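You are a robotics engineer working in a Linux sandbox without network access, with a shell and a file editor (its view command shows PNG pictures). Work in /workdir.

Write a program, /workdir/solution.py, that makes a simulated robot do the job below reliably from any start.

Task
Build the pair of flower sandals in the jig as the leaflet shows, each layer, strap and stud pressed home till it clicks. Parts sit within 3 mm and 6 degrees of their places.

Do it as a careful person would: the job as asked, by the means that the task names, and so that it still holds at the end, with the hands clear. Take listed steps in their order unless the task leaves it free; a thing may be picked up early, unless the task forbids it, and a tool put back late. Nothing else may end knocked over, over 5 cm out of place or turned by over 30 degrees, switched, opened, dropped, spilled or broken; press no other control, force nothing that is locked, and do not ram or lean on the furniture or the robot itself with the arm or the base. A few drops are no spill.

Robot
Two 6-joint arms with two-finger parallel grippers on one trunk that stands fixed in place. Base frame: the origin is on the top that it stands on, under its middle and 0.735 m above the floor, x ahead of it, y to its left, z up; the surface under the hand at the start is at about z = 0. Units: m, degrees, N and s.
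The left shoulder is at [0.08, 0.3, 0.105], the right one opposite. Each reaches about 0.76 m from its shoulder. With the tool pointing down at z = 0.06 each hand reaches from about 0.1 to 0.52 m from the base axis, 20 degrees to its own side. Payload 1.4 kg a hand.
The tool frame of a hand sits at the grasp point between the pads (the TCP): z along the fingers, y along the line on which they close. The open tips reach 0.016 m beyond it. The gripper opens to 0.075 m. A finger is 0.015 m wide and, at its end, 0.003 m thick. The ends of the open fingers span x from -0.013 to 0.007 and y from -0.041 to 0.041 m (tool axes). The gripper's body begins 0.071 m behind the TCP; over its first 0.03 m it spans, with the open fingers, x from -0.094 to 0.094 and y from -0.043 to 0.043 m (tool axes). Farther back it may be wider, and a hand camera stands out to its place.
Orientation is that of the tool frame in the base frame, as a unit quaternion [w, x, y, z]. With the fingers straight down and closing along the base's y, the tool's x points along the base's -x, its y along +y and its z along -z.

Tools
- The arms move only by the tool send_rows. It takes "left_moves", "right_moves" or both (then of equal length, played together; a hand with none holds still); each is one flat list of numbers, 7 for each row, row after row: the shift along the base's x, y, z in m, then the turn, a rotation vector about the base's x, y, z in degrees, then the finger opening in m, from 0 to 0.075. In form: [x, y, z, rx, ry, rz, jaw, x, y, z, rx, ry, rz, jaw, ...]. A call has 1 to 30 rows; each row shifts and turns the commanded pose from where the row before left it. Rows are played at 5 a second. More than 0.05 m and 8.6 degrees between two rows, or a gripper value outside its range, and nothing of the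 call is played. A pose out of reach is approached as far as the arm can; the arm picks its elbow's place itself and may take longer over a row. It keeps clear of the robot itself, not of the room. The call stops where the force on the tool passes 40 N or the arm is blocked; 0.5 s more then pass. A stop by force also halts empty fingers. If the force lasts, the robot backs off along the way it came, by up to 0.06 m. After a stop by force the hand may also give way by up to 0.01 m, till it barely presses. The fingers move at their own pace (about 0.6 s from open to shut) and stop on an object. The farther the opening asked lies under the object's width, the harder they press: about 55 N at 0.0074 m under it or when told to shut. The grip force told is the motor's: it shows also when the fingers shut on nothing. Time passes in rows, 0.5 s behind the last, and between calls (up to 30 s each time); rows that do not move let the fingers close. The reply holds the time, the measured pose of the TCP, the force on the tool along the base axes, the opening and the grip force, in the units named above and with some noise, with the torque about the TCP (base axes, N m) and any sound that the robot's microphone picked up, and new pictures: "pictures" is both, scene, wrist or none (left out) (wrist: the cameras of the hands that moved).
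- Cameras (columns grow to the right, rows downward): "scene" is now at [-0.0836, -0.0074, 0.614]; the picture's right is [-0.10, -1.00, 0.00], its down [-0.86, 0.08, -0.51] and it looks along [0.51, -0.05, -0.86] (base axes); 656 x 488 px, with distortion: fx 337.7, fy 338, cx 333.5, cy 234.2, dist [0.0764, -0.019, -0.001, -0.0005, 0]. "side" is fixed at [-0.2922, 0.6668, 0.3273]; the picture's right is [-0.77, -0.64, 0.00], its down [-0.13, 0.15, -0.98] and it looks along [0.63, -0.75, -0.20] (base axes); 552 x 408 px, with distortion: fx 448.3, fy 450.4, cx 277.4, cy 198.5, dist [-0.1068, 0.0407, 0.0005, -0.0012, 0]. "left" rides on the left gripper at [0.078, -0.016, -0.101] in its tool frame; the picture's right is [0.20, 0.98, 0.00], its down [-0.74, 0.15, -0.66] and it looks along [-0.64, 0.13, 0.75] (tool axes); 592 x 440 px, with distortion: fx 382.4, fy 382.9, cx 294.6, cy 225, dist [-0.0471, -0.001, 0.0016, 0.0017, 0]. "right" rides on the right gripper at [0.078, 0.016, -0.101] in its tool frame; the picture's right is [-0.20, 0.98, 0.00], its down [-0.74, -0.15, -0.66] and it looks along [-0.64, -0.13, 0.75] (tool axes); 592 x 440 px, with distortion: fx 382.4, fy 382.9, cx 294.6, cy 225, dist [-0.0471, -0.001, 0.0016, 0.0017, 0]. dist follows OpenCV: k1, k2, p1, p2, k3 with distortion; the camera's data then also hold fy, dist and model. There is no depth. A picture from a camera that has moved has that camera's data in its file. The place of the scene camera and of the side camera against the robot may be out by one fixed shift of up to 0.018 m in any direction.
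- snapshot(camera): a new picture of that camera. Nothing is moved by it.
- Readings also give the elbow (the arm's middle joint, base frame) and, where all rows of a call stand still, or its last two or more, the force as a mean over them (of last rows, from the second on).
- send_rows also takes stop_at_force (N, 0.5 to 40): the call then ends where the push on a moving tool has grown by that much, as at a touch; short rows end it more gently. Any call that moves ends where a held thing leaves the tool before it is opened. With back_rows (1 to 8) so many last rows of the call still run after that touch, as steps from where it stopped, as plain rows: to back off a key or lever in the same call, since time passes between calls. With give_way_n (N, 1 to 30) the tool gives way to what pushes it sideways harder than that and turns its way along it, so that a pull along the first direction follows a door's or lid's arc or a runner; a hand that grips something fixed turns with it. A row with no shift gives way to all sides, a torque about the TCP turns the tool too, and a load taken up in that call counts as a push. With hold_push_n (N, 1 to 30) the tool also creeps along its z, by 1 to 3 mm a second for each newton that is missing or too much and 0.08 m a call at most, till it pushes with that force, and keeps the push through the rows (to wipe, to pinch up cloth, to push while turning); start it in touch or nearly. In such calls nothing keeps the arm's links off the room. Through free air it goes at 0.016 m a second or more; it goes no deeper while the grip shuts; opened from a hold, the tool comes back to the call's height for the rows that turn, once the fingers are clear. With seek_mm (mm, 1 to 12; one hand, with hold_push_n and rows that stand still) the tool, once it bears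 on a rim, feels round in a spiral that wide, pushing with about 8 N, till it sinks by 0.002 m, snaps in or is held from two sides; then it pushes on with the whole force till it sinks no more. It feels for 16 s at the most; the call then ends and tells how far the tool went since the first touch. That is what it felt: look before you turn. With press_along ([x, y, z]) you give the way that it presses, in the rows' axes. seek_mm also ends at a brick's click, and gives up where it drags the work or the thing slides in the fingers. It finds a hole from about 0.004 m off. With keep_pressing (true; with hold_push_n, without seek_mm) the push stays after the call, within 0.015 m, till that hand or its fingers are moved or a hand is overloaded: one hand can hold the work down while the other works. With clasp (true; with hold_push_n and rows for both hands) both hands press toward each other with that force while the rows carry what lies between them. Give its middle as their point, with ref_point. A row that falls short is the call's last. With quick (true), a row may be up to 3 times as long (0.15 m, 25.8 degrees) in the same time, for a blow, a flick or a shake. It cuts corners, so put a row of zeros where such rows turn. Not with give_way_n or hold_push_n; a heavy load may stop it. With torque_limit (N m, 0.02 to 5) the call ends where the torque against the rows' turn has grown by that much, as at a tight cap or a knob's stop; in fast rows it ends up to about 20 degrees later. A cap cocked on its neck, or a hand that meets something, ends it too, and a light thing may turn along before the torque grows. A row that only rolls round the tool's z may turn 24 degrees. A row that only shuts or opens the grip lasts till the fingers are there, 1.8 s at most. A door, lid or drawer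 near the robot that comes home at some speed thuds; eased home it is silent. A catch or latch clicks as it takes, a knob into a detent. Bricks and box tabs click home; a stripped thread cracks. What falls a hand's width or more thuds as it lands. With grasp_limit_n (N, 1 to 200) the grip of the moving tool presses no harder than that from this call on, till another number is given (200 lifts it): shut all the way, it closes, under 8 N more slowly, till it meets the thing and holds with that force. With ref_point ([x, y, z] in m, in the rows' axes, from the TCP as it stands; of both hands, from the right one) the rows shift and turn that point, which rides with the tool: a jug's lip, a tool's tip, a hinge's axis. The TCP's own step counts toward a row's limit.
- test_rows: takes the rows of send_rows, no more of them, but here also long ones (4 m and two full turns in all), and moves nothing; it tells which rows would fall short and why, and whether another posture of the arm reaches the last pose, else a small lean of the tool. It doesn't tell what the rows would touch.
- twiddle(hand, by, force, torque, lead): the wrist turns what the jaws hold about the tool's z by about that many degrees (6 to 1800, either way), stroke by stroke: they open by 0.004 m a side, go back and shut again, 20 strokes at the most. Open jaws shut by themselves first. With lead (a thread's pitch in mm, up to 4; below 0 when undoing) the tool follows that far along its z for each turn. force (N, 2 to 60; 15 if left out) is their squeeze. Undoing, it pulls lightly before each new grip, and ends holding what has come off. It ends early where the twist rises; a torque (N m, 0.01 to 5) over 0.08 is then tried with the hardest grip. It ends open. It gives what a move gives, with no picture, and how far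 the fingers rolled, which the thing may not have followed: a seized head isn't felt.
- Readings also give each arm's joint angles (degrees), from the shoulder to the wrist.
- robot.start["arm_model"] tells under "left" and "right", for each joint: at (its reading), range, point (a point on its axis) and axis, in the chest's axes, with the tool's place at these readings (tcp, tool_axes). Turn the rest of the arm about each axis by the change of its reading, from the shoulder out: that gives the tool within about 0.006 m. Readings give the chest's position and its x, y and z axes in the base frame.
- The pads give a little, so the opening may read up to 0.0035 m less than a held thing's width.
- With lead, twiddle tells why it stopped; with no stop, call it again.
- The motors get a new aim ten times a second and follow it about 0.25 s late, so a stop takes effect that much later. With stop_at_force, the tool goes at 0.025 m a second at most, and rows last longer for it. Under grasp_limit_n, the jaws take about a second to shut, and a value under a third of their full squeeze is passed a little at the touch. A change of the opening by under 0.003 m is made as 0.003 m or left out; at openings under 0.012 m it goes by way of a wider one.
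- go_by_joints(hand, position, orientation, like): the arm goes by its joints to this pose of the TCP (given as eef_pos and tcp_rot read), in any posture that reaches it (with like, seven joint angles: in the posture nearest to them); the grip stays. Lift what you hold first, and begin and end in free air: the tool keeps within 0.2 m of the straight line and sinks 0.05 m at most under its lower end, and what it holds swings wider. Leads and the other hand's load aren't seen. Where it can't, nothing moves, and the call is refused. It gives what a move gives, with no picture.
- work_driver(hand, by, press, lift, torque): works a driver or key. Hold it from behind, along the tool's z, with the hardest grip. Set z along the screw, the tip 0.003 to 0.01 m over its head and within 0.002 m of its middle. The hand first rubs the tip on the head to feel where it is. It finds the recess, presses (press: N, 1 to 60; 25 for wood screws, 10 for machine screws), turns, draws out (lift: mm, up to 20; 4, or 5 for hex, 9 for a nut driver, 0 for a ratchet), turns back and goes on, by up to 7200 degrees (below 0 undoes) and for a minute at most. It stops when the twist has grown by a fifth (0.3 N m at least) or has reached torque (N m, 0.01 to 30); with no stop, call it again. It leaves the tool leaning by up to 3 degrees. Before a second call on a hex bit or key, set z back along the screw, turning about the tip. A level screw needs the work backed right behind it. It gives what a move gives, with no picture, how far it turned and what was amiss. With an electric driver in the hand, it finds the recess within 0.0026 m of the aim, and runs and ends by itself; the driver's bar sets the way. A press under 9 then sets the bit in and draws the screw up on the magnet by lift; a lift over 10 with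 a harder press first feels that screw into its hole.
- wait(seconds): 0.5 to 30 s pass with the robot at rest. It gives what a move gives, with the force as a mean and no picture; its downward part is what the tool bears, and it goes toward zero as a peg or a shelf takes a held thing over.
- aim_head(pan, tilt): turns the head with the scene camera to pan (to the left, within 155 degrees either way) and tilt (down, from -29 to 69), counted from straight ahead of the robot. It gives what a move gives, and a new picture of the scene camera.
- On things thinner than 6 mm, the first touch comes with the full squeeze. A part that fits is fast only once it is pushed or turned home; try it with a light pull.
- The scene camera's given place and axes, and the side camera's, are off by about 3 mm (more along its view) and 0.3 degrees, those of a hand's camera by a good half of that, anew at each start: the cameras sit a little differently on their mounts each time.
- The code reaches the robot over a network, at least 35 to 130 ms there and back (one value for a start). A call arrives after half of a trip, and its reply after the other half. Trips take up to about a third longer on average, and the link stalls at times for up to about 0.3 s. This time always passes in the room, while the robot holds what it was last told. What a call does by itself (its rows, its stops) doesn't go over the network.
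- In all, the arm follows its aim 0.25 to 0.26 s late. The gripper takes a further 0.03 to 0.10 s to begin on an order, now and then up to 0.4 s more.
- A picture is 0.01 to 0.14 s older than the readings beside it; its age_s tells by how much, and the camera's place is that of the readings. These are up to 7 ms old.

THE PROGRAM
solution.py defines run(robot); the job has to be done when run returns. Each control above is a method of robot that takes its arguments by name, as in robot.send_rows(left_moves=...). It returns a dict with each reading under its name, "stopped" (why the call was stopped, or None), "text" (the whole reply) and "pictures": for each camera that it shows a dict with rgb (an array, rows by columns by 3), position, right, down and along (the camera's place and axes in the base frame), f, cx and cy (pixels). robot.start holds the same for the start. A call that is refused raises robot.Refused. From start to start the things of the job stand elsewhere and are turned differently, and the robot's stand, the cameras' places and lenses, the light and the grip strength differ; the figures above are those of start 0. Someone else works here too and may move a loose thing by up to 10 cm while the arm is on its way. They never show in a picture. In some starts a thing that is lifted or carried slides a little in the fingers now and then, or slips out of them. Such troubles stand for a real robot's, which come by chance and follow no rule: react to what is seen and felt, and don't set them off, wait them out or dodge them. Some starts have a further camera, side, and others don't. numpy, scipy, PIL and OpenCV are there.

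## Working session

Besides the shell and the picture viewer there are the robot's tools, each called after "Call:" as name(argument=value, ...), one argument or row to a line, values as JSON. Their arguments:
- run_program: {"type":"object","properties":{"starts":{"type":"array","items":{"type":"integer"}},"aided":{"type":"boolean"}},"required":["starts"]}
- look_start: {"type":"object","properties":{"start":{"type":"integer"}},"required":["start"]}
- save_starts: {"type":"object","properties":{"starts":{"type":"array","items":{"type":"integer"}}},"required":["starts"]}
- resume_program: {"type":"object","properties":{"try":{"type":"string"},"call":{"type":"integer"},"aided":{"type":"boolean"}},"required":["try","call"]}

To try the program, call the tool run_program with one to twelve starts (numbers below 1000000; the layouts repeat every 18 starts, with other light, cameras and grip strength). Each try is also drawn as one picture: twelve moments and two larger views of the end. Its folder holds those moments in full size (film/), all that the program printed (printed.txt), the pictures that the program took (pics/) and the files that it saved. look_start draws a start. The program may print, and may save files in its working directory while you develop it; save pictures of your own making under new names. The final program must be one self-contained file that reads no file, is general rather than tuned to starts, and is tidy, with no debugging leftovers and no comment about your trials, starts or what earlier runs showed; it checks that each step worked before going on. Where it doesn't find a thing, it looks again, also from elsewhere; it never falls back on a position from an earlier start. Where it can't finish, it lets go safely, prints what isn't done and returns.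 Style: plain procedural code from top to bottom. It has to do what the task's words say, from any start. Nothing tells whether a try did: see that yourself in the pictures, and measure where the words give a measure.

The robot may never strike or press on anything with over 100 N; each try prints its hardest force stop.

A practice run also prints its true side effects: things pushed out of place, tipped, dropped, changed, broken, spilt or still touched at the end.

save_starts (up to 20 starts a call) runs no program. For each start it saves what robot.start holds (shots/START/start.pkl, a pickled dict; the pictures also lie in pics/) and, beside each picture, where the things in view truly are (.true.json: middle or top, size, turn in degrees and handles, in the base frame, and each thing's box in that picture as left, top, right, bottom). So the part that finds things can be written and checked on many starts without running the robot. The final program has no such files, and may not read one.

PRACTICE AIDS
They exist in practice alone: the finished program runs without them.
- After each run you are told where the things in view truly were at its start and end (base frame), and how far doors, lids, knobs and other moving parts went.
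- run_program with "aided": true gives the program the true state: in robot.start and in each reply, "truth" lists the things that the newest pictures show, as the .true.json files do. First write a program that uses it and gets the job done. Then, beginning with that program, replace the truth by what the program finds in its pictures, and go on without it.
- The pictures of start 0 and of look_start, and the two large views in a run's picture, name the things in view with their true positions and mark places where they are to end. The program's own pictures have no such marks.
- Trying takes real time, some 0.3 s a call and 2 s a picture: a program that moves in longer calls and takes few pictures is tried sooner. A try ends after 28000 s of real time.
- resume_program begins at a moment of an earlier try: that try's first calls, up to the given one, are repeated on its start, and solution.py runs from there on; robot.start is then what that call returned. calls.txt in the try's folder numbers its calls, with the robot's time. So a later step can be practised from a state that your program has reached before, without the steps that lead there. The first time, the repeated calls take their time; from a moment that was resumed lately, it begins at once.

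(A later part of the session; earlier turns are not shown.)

View /workdir/view/a.png

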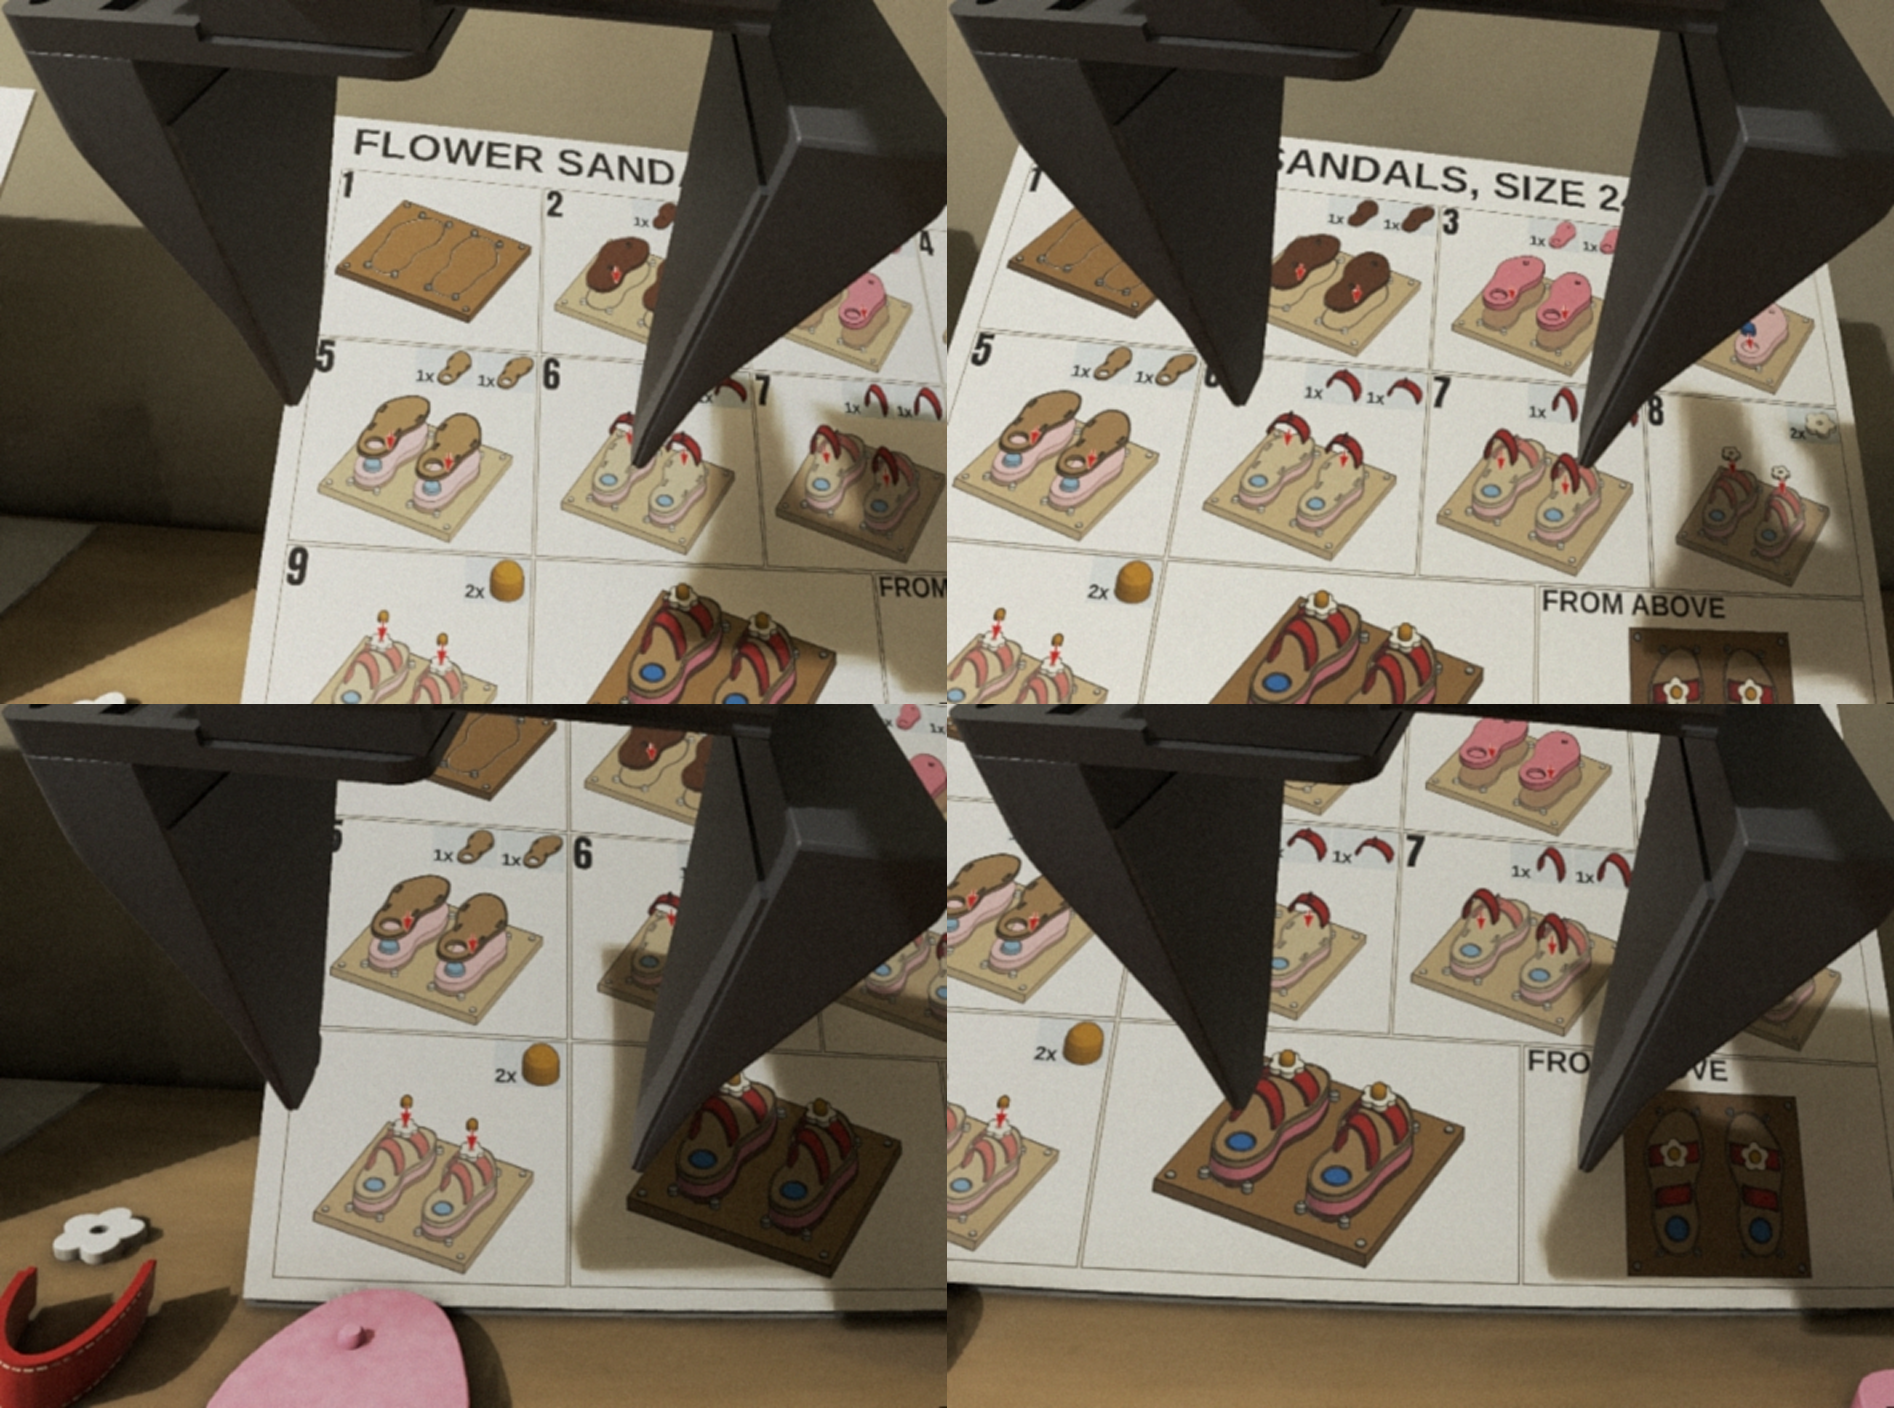

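```bash
cd /workdir/dev && cat > kin.py <<'EOF'
import numpy as np, pickle
from scipy.spatial.transform import Rotation as Rot
def quat_R(q): return Rot.from_quat([q[1], q[2], q[3], q[0]]).as_matrix()
def fk(m, q, chest):
    T=np.eye(4)
    for i in (0,1,3,4,5,6):
        a=np.array(m['axis'][i]); a=a/np.linalg.norm(a); p=np.array(m['point'][i])
        E=np.eye(4); E[:3,:3]=Rot.from_rotvec(a*np.radians(q[i]-m['at'][i])).as_matrix(); E[:3,3]=p-E[:3,:3]@p
        T=T@E
    M=np.eye(4); M[:3,:3]=np.array(m['tool_axes']).T; M[:3,3]=m['tcp']
    T=T@M; T[:3,3]+=chest
    return T
if __name__=='__main__':
    L=pickle.load(open('/workdir/runs/002_start0/log.pkl','rb'))
    st=L[0][1]; m=st['arm_model']['left']
    np.set_printoptions(precision=4,suppress=True)
    for tag,r in L:
        if 'left_joint angles' not in r: print(tag, r.keys()); continue
        T=fk(m,r['left_joint angles'],st['chest position'])
        R=quat_R(r['left_tcp_rot'])
        print(tag,(T[:3,3]-r['left_eef_pos'])*1000,Rot.from_matrix(T[:3,:3]@R.T).as_rotvec(degrees=True))
        if 'left' in r['pictures']:
            c=r['pictures']['left']; C=np.array([c['right'],c['down'],c['along']]).T
            print('   cam in tool',R.T@(c['position']-np.array(r['left_eef_pos'])),(R.T@C).ravel(),c['age_s'])
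    for s in range(18):
        st=pickle.load(open(f'/workdir/shots/{s}/start.pkl','rb'))
        for h in ('left','right'):
            m=st['arm_model'][h]
            T=fk(m,[0,0,0,0,0,90,0],[0,0,0.105])
            R=quat_R(st[h+'_tcp_rot']);c=st['pictures'][h]; C=np.array([c['right'],c['down'],c['along']]).T
            if s<4: print(s,h,T[:3,3],T[:3,:3].ravel(),'|',R.T@(c['position']-np.array(st[h+'_eef_pos'])),(R.T@C).ravel(), c['cx'],c['cy'],c['fy'],c['dist'])
EOF
python3 kin.py
```

```text
start [-0.2917 -0.3125 -0.0547] [ 0.0115 -0.0173 -0.1387]
   cam in tool [ 0.0799 -0.0154 -0.1008] [ 0.2017 -0.7383 -0.6436  0.9794  0.153   0.1312  0.0015 -0.6568  0.754 ] 0.038
move [0.1204 0.1711 0.1392] [ 0.0269 -0.0881 -0.0095]
leaf [ 0.0904 -0.0995  0.6222] [ 0.0145 -0.0922  0.0373]
   cam in tool [ 0.0797 -0.0156 -0.1008] [ 0.2038 -0.7383 -0.643   0.979   0.1537  0.1337  0.0001 -0.6567  0.7541] 0.041
leaf [-0.0862 -0.0185 -0.1872] [0.0758 0.0907 0.0243]
   cam in tool [ 0.0795 -0.0155 -0.101 ] [ 0.2039 -0.7386 -0.6425  0.979   0.1539  0.1338  0.     -0.6563  0.7546] 0.037
leaf [-0.2243 -0.15    0.3165] [-0.0128  0.0199 -0.0128]
   cam in tool [ 0.0797 -0.0153 -0.101 ] [ 0.2036 -0.7385 -0.6427  0.979   0.1547  0.1326  0.0015 -0.6561  0.7546] 0.043
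leaf [-0.4873 -0.6772  0.5801] [-0.0869  0.0764 -0.041 ]
   cam in tool [ 0.0795 -0.0154 -0.1009] [ 0.2038 -0.7394 -0.6416  0.979   0.1549  0.1323  0.0016 -0.6552  0.7555] 0.05
jig [-0.1915 -0.4451  0.1421] [-0.0784 -0.0164  0.0203]
   cam in tool [ 0.0796 -0.0151 -0.1011] [ 0.2032 -0.7385 -0.643   0.9791  0.1553  0.1312  0.003  -0.6561  0.7546] 0.037
snap dict_keys(['stopped', 'text', 'taken', 'truth', 'pictures'])
0 left [0.0638 0.3    0.8544] [ 1.     -0.     -0.0001  0.      1.     -0.0001  0.      0.0001  1.    ] | [ 0.0799 -0.0154 -0.1008] [ 0.2017 -0.7383 -0.6436  0.9794  0.153   0.1312  0.0015 -0.6568  0.754 ] 294.6 225.0 382.9 [-0.0471 -0.001   0.0016  0.0017  0.    ]
0 right [ 0.064  -0.3     0.8544] [ 1.      0.      0.     -0.      1.     -0.0001 -0.      0.0001  1.    ] | [ 0.0773  0.0168 -0.1007] [-0.2027 -0.7382 -0.6434  0.9792 -0.151  -0.1352  0.0027 -0.6574  0.7536] 294.6 225.0 382.9 [-0.0471 -0.001   0.0016  0.0017  0.    ]
1 left [0.0639 0.3    0.8543] [ 1.      0.     -0.0002 -0.      1.      0.0001  0.0002 -0.0001  1.    ] | [ 0.0793 -0.0155 -0.1009] [ 0.2027 -0.7386 -0.6429  0.9793  0.1527  0.1334 -0.0004 -0.6566  0.7542] 294.6 225.0 382.9 [-0.0471 -0.001   0.0016  0.0017  0.    ]
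1 right [ 0.064  -0.3     0.8543] [ 1.     -0.0001  0.     -0.      1.     -0.     -0.      0.      1.    ] | [ 0.0774  0.0166 -0.1006] [-0.2025 -0.7392 -0.6424  0.9793 -0.153  -0.1328 -0.0001 -0.6559  0.7549] 294.6 225.0 382.9 [-0.0471 -0.001   0.0016  0.0017  0.    ]
2 left [0.064  0.3    0.8543] [ 1.     -0.0002  0.      0.0002  1.      0.      0.     -0.      1.    ] | [ 0.0797 -0.0154 -0.101 ] [ 0.2033 -0.7395 -0.6416  0.9791  0.153   0.134  -0.0009 -0.6555  0.7551] 294.6 225.0 382.9 [-0.0471 -0.001   0.0016  0.0017  0.    ]
2 right [ 0.0639 -0.3     0.8544] [ 1.     -0.0001 -0.0001  0.0001  1.     -0.0001  0.      0.0001  1.    ] | [ 0.0774  0.0171 -0.1008] [-0.2017 -0.7396 -0.6422  0.9795 -0.1511 -0.1336  0.0018 -0.6559  0.7548] 294.6 225.0 382.9 [-0.0471 -0.001   0.0016  0.0017  0.    ]
3 left [0.0639 0.3    0.8544] [ 1.      0.0002 -0.0002 -0.0002  1.     -0.      0.0002  0.      1.    ] | [ 0.0802 -0.0154 -0.1009] [ 0.2034 -0.7371 -0.6445  0.9791  0.1529  0.1341 -0.0003 -0.6583  0.7528] 294.6 225.0 382.9 [-0.0471 -0.001   0.0016  0.0017  0.    ]
3 right [ 0.0639 -0.3     0.8543] [ 1.      0.0001  0.     -0.0002  1.     -0.     -0.0001  0.      1.    ] | [ 0.077   0.0173 -0.1008] [-0.2033 -0.7388 -0.6425  0.9791 -0.1529 -0.1338  0.0006 -0.6563  0.7544] 294.6 225.0 382.9 [-0.0471 -0.001   0.0016  0.0017  0.    ]
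```

```bash
cd /workdir/dev && cat > base.py <<'EOF'
import pickle, time
import numpy as np, cv2
from scipy.spatial.transform import Rotation as Rot

S = {}
LOG = []
JOINTS = (0, 1, 3, 4, 5, 6)
def quat_R(q): return Rot.from_quat([q[1], q[2], q[3], q[0]]).as_matrix()
def Rz(d): return Rot.from_euler('z', d, degrees=True).as_matrix()
def Ry(d): return Rot.from_euler('y', d, degrees=True).as_matrix()
def Rx(d): return Rot.from_euler('x', d, degrees=True).as_matrix()
def rotm(v): return cv2.Rodrigues(np.asarray(v, float))[0]
def rotv(R): return Rot.from_matrix(R).as_rotvec()
def pose(R=None, p=(0, 0, 0)):
    T = np.eye(4)
    if R is not None: T[:3, :3] = R
    T[:3, 3] = p
    return T
def inv(T): return pose(T[:3, :3].T, -T[:3, :3].T @ T[:3, 3])
DOWN = np.diag([-1., 1, -1])

def load_arm(start, h):
    m = start['arm_model'][h]; c = np.array(start['chest position'])
    ax = np.array([m['axis'][i] for i in JOINTS], float); ax /= np.linalg.norm(ax, axis=1)[:, None]
    u, _, v = np.linalg.svd(np.array(m['tool_axes']).T)
    return dict(axis=ax, point=np.array([m['point'][i] for i in JOINTS]) + c, at=np.radians([m['at'][i] for i in JOINTS]),
                range=np.radians([m['range'][i] for i in JOINTS]), tool=pose(u @ v, np.array(m['tcp']) + c))
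def fk(h, q, jac=False):
    a = S['arm'][h]; R = np.eye(3); t = np.zeros(3); ax = []; pt = []
    for i in range(6):
        ax.append(R @ a['axis'][i]); pt.append(R @ a['point'][i] + t)
        E = rotm(a['axis'][i] * (q[i] - a['at'][i]))
        t = t + R @ (a['point'][i] - E @ a['point'][i]); R = R @ E
    T = pose(R, t) @ a['tool']
    if not jac: return T
    ax = np.array(ax); pt = np.array(pt)
    return T, np.vstack([np.cross(ax, T[:3, 3] - pt).T, ax.T]), pt
def ik(h, T, q=None, margin=2.0):
    a = S['arm'][h]
    if q is None:
        d = T[:2, 3] - a['point'][0][:2]
        q = np.radians([0, 30, 75, 70, 90, 0]); q[0] = np.arctan2(d[1], d[0]) * a['axis'][0][2]
        rv = rotv(fk(h, q)[:3, :3].T @ T[:3, :3])
        q[5] = np.clip(rv[2] * (a['axis'][5] @ a['tool'][:3, 2]), -2, 2)
    q = np.array(q, float); lo, hi = a['range'][:, 0] + np.radians(margin), a['range'][:, 1] - np.radians(margin)
    for _ in range(40):
        C, J, _ = fk(h, q, True)
        e = np.r_[T[:3, 3] - C[:3, 3], rotv(T[:3, :3] @ C[:3, :3].T) * 0.2]
        if np.linalg.norm(e) < 1e-4: return q
        J[3:] *= 0.2
        dq = np.linalg.solve(J.T @ J + 1e-5 * np.eye(6), J.T @ e)
        qn = np.clip(q + dq * min(1, 0.5 / np.abs(dq).max()), lo, hi)
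        if np.abs(qn - q).max() < 1e-4: break
        q = qn
    return None
def init(robot):
    S['robot'] = robot; S['last'] = dict(robot.start)
    if 'arm_model' in robot.start: S['arm'] = {h: load_arm(robot.start, h) for h in ('left', 'right')}
    S['jaw'] = {h: 0.075 for h in ('left', 'right')}
    LOG.append(('start', robot.start))
def keep(tag, r):
    S['last'].update(r); LOG.append((tag, dict(S['last'], pictures=r.get('pictures', {}), text=r.get('text')))); return r
def save(name='log.pkl'):
    out = []
    for t, r in LOG:
        r = dict(r); r['pictures'] = {k: dict(v, rgb=cv2.imencode('.png', v['rgb'])[1]) for k, v in r['pictures'].items()}
        out.append((t, r))
    pickle.dump(out, open(name, 'wb'))
def tcp(h): return pose(quat_R(S['last'][h + '_tcp_rot']), S['last'][h + '_eef_pos'])
def joints(h): return np.radians([S['last'][h + '_joint angles'][i] for i in JOINTS])
def send(h, rows, tag='move', pictures='none', **kw):
    while rows:
        part, rows = rows[:30], rows[30:]
        r = S['robot'].send_rows(**{h + '_moves': [float(x) for row in part for x in row]}, pictures=pictures if not rows else 'none', **kw)
        keep(tag, r)
        if r['stopped']: print('stopped', r['stopped']); break
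    return r
def rows_between(A, B, jaw, step=0.03, astep=7):
    d = B[:3, 3] - A[:3, 3]; rv = np.degrees(rotv(B[:3, :3] @ A[:3, :3].T))
    n = max(1, int(np.ceil(max(np.linalg.norm(d) / step, np.linalg.norm(rv) / astep))))
    return [list(d / n) + list(rv / n) + [jaw]] * n
def move(h, T, jaw=None, step=0.03, astep=7, hold=0, **kw):
    if jaw is not None: S['jaw'][h] = jaw
    return send(h, rows_between(tcp(h), T, S['jaw'][h], step, astep) + [[0] * 6 + [S['jaw'][h]]] * hold, **kw)
def jmove(h, q1, **kw):
    q0 = joints(h); n = max(1, int(np.abs(q1 - q0).max() / np.radians(10)) + 1)
    rows = []; A = fk(h, q0)
    for i in range(1, n + 1):
        B = fk(h, q0 + (q1 - q0) * i / n); rows += rows_between(A, B, S['jaw'][h], 0.04, 8); A = B
    return send(h, rows + [[0] * 6 + [S['jaw'][h]]], **kw)
def snap(c, tag='snap'):
    return keep(tag, S['robot'].snapshot(camera=c))
EOF
cat > e2.py <<'EOF'
def run(robot):
    init(robot)
    truth = robot.start['truth']
    things = {}
    for t in truth: things.setdefault(t['name'], np.array(t['centre']))
    things['jig']=np.array([0.315,-0.04,0.012])
    plan = [('left',['left toe strap','left instep strap','strap flower','left midsole','left footbed','left tread sole','heel cushion','flower stud','jig']),
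            ('right',['right toe strap','right instep strap','right midsole','right footbed','right tread sole'])]
    things['strap flower']=np.array([0.405,0.212,0.003]); things['heel cushion']=np.array([0.357,0.096,0.007])
    for h,names in plan:
        home = joints(h)
        for n in names:
            c = things[n]; base = S['arm'][h]['point'][0]
            az = np.degrees(np.arctan2(c[1]-base[1], c[0]-base[0]))
            big = 'sole' in n or 'bed' in n or n=='jig'
            z = 0.085 if big else 0.06
            if n=='jig': z=0.11
            for yaw,tilt,roll in [(-95,0,0),(-50,0,0),(0,0,0),(50,0,0),(95,0,0),(90,-25,0),(-90,-25,0),(0,25,0)]:
                R = Rz(az+yaw)@Ry(-tilt)@DOWN
                # point seen a little above the picture's middle
                d = R@np.array([-0.64,0.13*(1 if h=='left' else -1),0.75]) + R@np.array([0.74,0,0.66])*(0.22 if big else 0.25)
                camoff = R@np.array([0.078,-0.016*(1 if h=='left' else -1),-0.101])
                s = (z+camoff[2]-c[2])/-d[2]
                p = c - d*s - camoff
                if p[0]>0.5 and -0.3<p[1]<0.19: continue
                if p[1]>0.33 or p[1]<-0.45: continue
                q = ik(h,pose(R,p))
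                if q is None: print('no ik',n,yaw,tilt); continue
                up = ik(h,pose(tcp(h)[:3,:3],tcp(h)[:3,3]+[0,0,0.03]),joints(h))
                r=jmove(h,q,pictures='wrist',tag=n)
                print(n,yaw,tilt,np.round((tcp(h)[:3,3]-p)*1000,1))
        jmove(h,home)
    save()
EOF
cat base.py e2.py > ../solution.py
```

```text
(no output)
```

Call:
run_program(
  starts=[0],
  aided=true,
)

```text
start 0: the program ran to its end; ended at 370 s after 107 calls; force stops 0; side effects: none; picture: runs/003_start0/film.png
truly, at the start (base frame, m): left tread sole middle [0.18, 0.13, 0.007], turned -180.0 degrees; heel cushion middle [0.146, -0.003, 0.007], turned -145.0 degrees; strap flower middle [0.577, 0.236, 0.003], turned 67.0 degrees; right tread sole middle [0.204, -0.21, 0.007], turned -7.0 degrees; heel cushion middle [0.357, 0.096, 0.007], turned 61.0 degrees; strap flower middle [0.405, 0.212, 0.003], turned 99.0 degrees; left midsole middle [0.465, 0.13, 0.009], turned 0.0 degrees; left footbed middle [0.235, 0.268, 0.016], turned -19.0 degrees; left toe strap middle [0.373, 0.307, 0.011], turned 91.0 degrees; left instep strap middle [0.518, 0.215, 0.011], turned -86.0 degrees; flower stud middle [0.45, 0.035, 0.006], turned -87.0 degrees; right midsole middle [0.43, -0.213, 0.009], turned 5.0 degrees; right footbed middle [0.234, -0.342, 0.016], turned -11.0 degrees; right toe strap middle [0.468, -0.413, 0.011], turned 120.0 degrees; right instep strap middle [0.426, -0.317, 0.011], turned 80.0 degrees; flower stud middle [0.435, -0.089, 0.006], turned 95.0 degrees
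truly, at the end (base frame, m): left tread sole middle [0.18, 0.13, 0.007], turned -180.0 degrees; heel cushion middle [0.146, -0.003, 0.007], turned -145.0 degrees; strap flower middle [0.577, 0.236, 0.003], turned 67.0 degrees; right tread sole middle [0.204, -0.21, 0.007], turned -7.0 degrees; heel cushion middle [0.357, 0.096, 0.007], turned 61.0 degrees; strap flower middle [0.405, 0.212, 0.003], turned 99.0 degrees; left midsole middle [0.465, 0.13, 0.009], turned 0.0 degrees; left footbed middle [0.235, 0.268, 0.016], turned -19.0 degrees; left toe strap middle [0.373, 0.307, 0.011], turned 91.0 degrees; left instep strap middle [0.518, 0.215, 0.011], turned -86.0 degrees; flower stud middle [0.45, 0.035, 0.006], turned -87.0 degrees; right midsole middle [0.43, -0.213, 0.009], turned 5.0 degrees; right footbed middle [0.234, -0.342, 0.016], turned -11.0 degrees; right toe strap middle [0.468, -0.413, 0.011], turned 120.0 degrees; right instep strap middle [0.426, -0.317, 0.011], turned 80.0 degrees; flower stud middle [0.435, -0.089, 0.006], turned 95.0 degrees
1  1.8]
heel cushion -95 0 [ 2.7 -0.9  1. ]
heel cushion -50 0 [-2.8  1.1 -0.7]
heel cushion 0 0 [0.2 0.2 0. ]
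heel cushion 50 0 [-0.5  0.3 -2. ]
heel cushion 95 0 [1.5 0.4 0.7]
heel cushion 90 -25 [0.1 1.3 0.1]
heel cushion -90 -25 [-0.6 -0.6 -1.3]
heel cushion 0 25 [0.2 0.5 0.4]
flower stud -95 0 [ 2.3 -1.   1.7]
no ik flower stud -50 0
no ik flower stud 0 0
no ik flower stud 50 0
flower stud 95 0 [-1.6  1.  -1.3]
no ik flower stud 90 -25
no ik flower stud -90 -25
flower stud 0 25 [-0.6 -0.2 -1.6]
jig -95 0 [1.1 0.  1.3]
jig -50 0 [-0.2 -0.1 -0.4]
no ik jig 0 0
no ik jig 50 0
jig 95 0 [-0.1  1.7 -0. ]
no ik jig 90 -25
jig -90 -25 [-0.8  0.3 -2.4]
jig 0 25 [ 1.  -0.3  0.2]
right toe strap -95 0 [ 2.2 11.4  6.1]
right toe strap -50 0 [-21.3  13.    1.9]
right toe strap 0 0 [ 18.5 -21.7  -7.4]
right toe strap 50 0 [ 0.7 -2.6 -2.3]
right toe strap 95 0 [-3.   0.8  0.2]
right toe strap 90 -25 [ 4.5 -0.6  1.7]
stopped stopped in row 26 (right hand): the arm was blocked (forearm on something outside); the commanded pose is now the measured one
right toe strap -90 -25 [-17.   61.4 -10.3]
right toe strap 0 25 [ 0.8  0.8 -1.7]
right instep strap -95 0 [ 0.6 -0.2  1.4]
right instep strap -50 0 [ 0.1  0.1 -0.8]
right instep strap 0 0 [ 0.5 -0.   0.1]
right instep strap 50 0 [-1.2 -0.5 -0.6]
right instep strap 95 0 [ 0.1 -0.3 -0.2]
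right instep strap 90 -25 [1.1 0.6 0.6]
right instep strap -90 -25 [-1.3 -0.9 -1.4]
right instep strap 0 25 [ 0.9 -0.  -0.3]
right midsole -95 0 [ 1.6 -0.1  1.6]
right midsole -50 0 [ 0.3  0.3 -1. ]
right midsole 0 0 [-0.2  0.9  0.1]
right midsole 50 0 [-0.2 -0.3 -0.8]
right midsole 95 0 [-0.  -0.9  0.7]
right midsole 90 -25 [ 0.5  0.8 -0.3]
right midsole -90 -25 [1.1 0.1 0.2]
right midsole 0 25 [-1.2 -0.5 -0.8]
right footbed -95 0 [1.8 0.3 1.3]
right footbed -50 0 [-0.5  0.5 -0.2]
right footbed 0 0 [ 0.7 -0.2 -0.4]
right footbed 50 0 [ 1.5 -0.1 -0.5]
right footbed 95 0 [-0.6  0.1  0.5]
right footbed 90 -25 [-0.4  1.2 -0.8]
stopped stopped in row 30 (right hand): the arm was blocked (forearm on something outside); the commanded pose is now the measured one
right footbed -90 -25 [-16.7  22.9  -7.2]
right footbed 0 25 [1.6 1.7 0.3]
right tread sole -95 0 [ 1.7  0.5 -0.3]
right tread sole -50 0 [-1.2 -1.7 -1. ]
right tread sole 0 0 [ 0.5  0.3 -0.1]
right tread sole 50 0 [1.5 0.9 0.5]
right tread sole 95 0 [ 0.1 -0.8  0.5]
right tread sole 90 -25 [-1.3 -0.1 -0.6]
right tread sole -90 -25 [-0.1 -1.2 -0.1]
right tread sole 0 25 [-2.3 11.4  3.2]
```

```bash
cd /workdir/dev; cat > util.py <<'EOF'
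import pickle, cv2, numpy as np, glob
def load(run, name='log.pkl'):
    d=glob.glob(f'/workdir/runs/{run}_*')[0] if not run.startswith('/') else run
    L=pickle.load(open(d+'/'+name,'rb'))
    for t,r in L:
        for k,v in r.get('pictures',{}).items():
            if v['rgb'].ndim<3: v['rgb']=cv2.imdecode(v['rgb'],1)
    return L
def montage(ims,cols,name,scale=1):
    ims=[cv2.resize(i,None,fx=scale,fy=scale,interpolation=cv2.INTER_CUBIC if scale>1 else cv2.INTER_AREA) for i in ims]
    h=max(i.shape[0] for i in ims); w=max(i.shape[1] for i in ims)
    rows=(len(ims)+cols-1)//cols
    M=np.zeros((rows*h,cols*w,3),np.uint8)
    for k,i in enumerate(ims):
        if i.ndim==2: i=np.dstack([i]*3)
        M[k//cols*h:k//cols*h+i.shape[0],k%cols*w:k%cols*w+i.shape[1]]=i
    cv2.imwrite('/workdir/view/'+name+'.png',M[:,:,::-1])
def shots(L,tag):
    return [(r,c,p) for t,r in L if t==tag for c,p in r['pictures'].items()]
EOF
python3 -c "
from util import *
L=load('003')
for n,tag in (('a','left toe strap'),('b','right instep strap')):
    ims=[p['rgb'][10:260,150:450][::-1,::-1] for r,c,p in shots(L,tag)]
    montage(ims,4,n,1.5)
"
```

```text
(no output)
```

View /workdir/view/a.png

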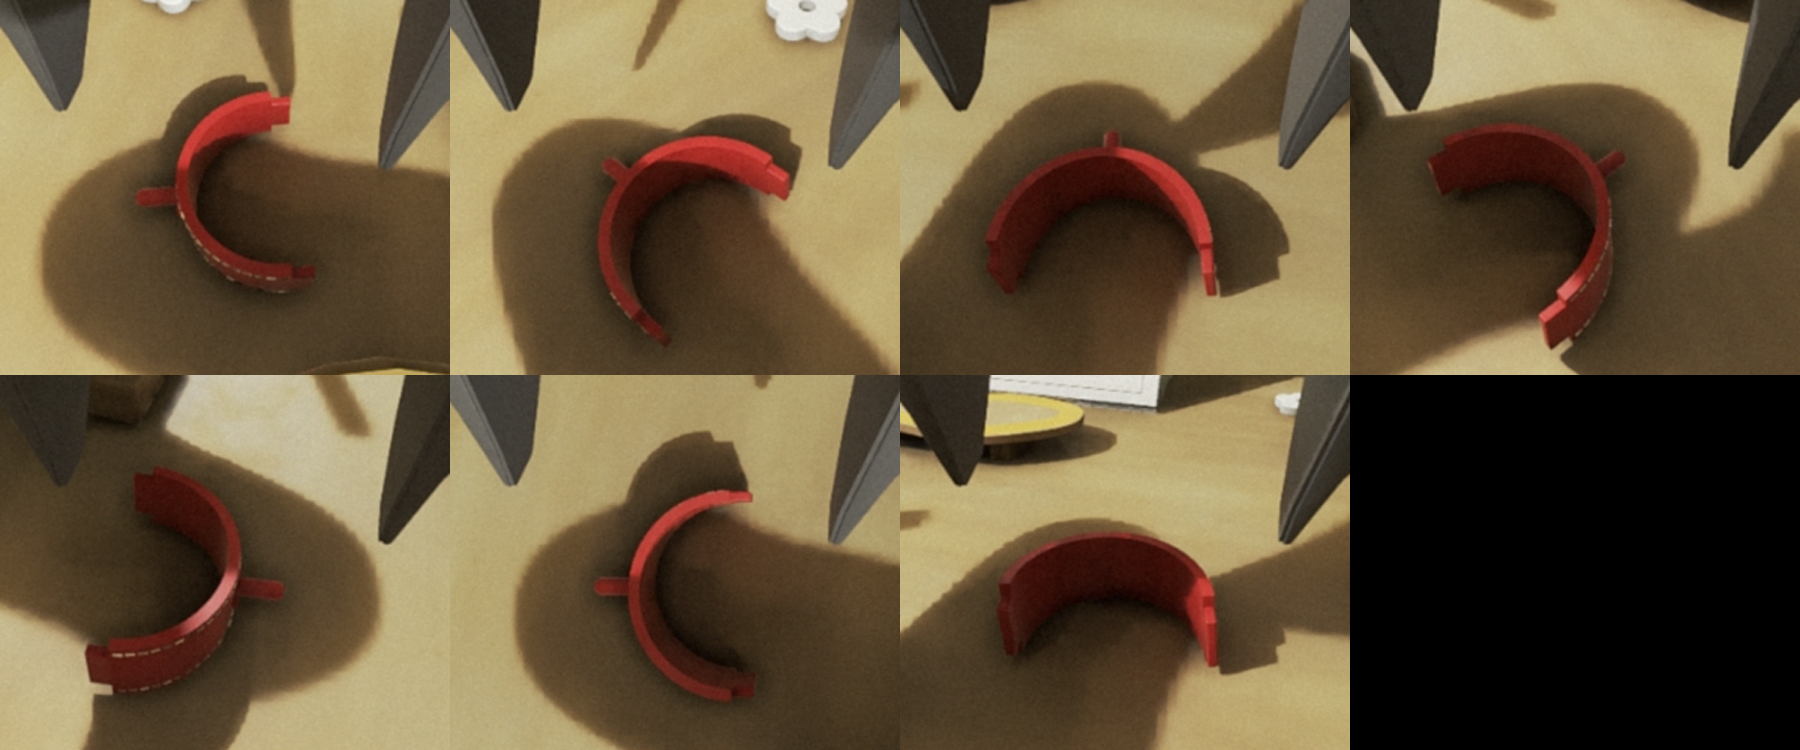

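View /workdir/view/b.png

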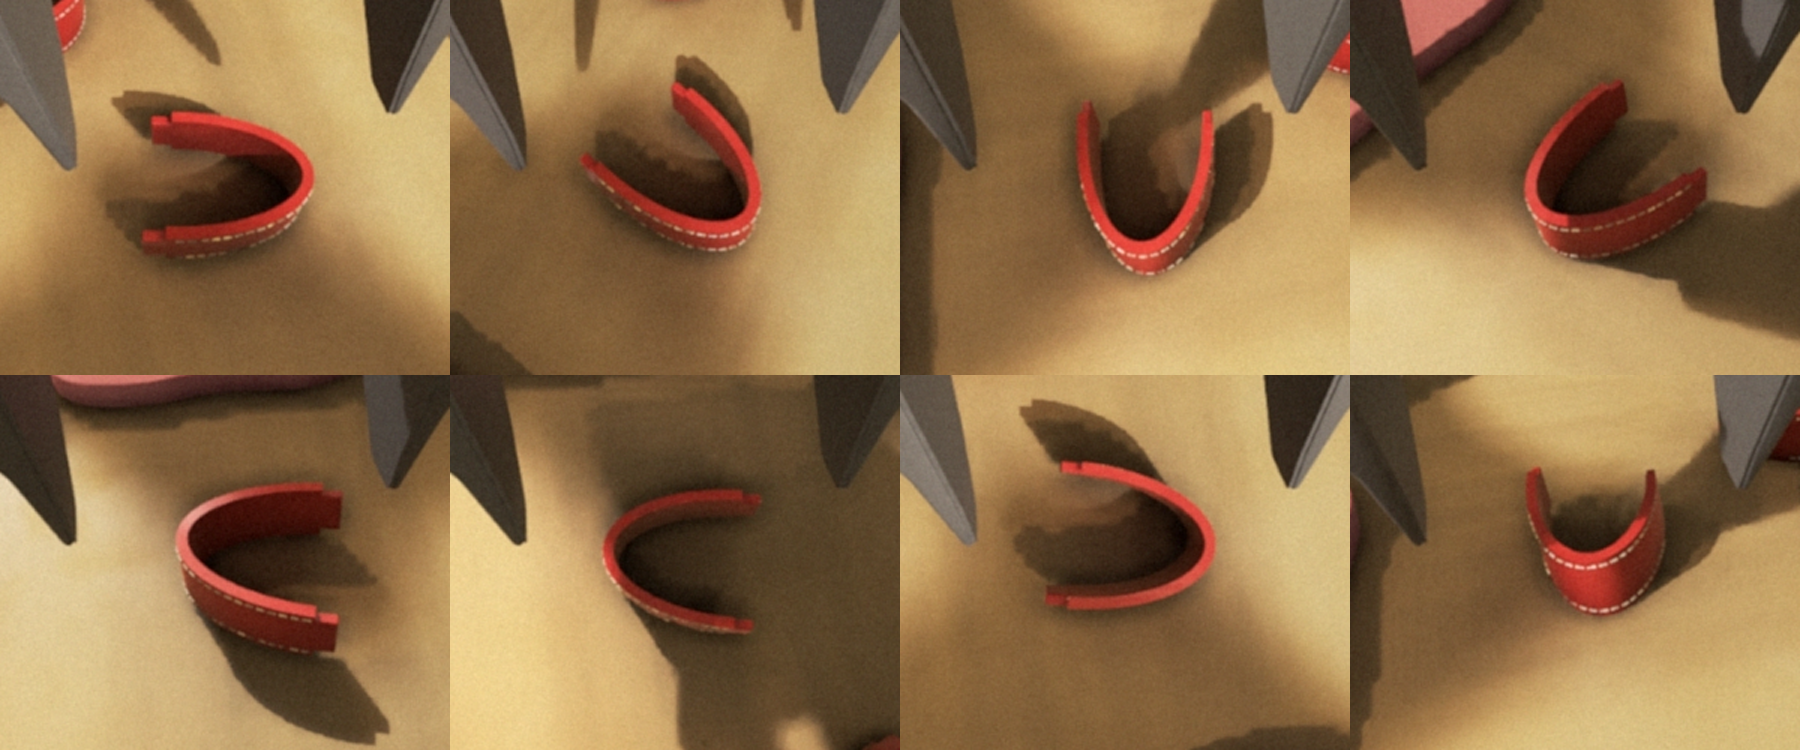

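```bash
cd /workdir/dev; python3 -c "
from util import *
L=load('003')
f=lambda tag,idx:[shots(L,tag)[i][2]['rgb'][::-1,::-1] for i in idx]
for t in ['left footbed','left midsole','left tread sole','jig','right footbed','right midsole','right tread sole','flower stud']: print(t,len(shots(L,t)))
montage(f('left footbed',[0,2,-1])+f('left midsole',[0,2])+f('left tread sole',[0])+f('jig',[0,1,-1]),3,'a',1.05)
g=lambda tag,idx:[shots(L,tag)[i][2]['rgb'][60:200,220:380][::-1,::-1] for i in idx]
montage(g('strap flower',[0,2,5,-1])+g('heel cushion',[0,-1])+g('flower stud',[0,-1]),4,'b',2.5)
"
```

```text
left footbed 8
left midsole 5
left tread sole 8
jig 5
right footbed 7
right midsole 8
right tread sole 8
flower stud 3
```

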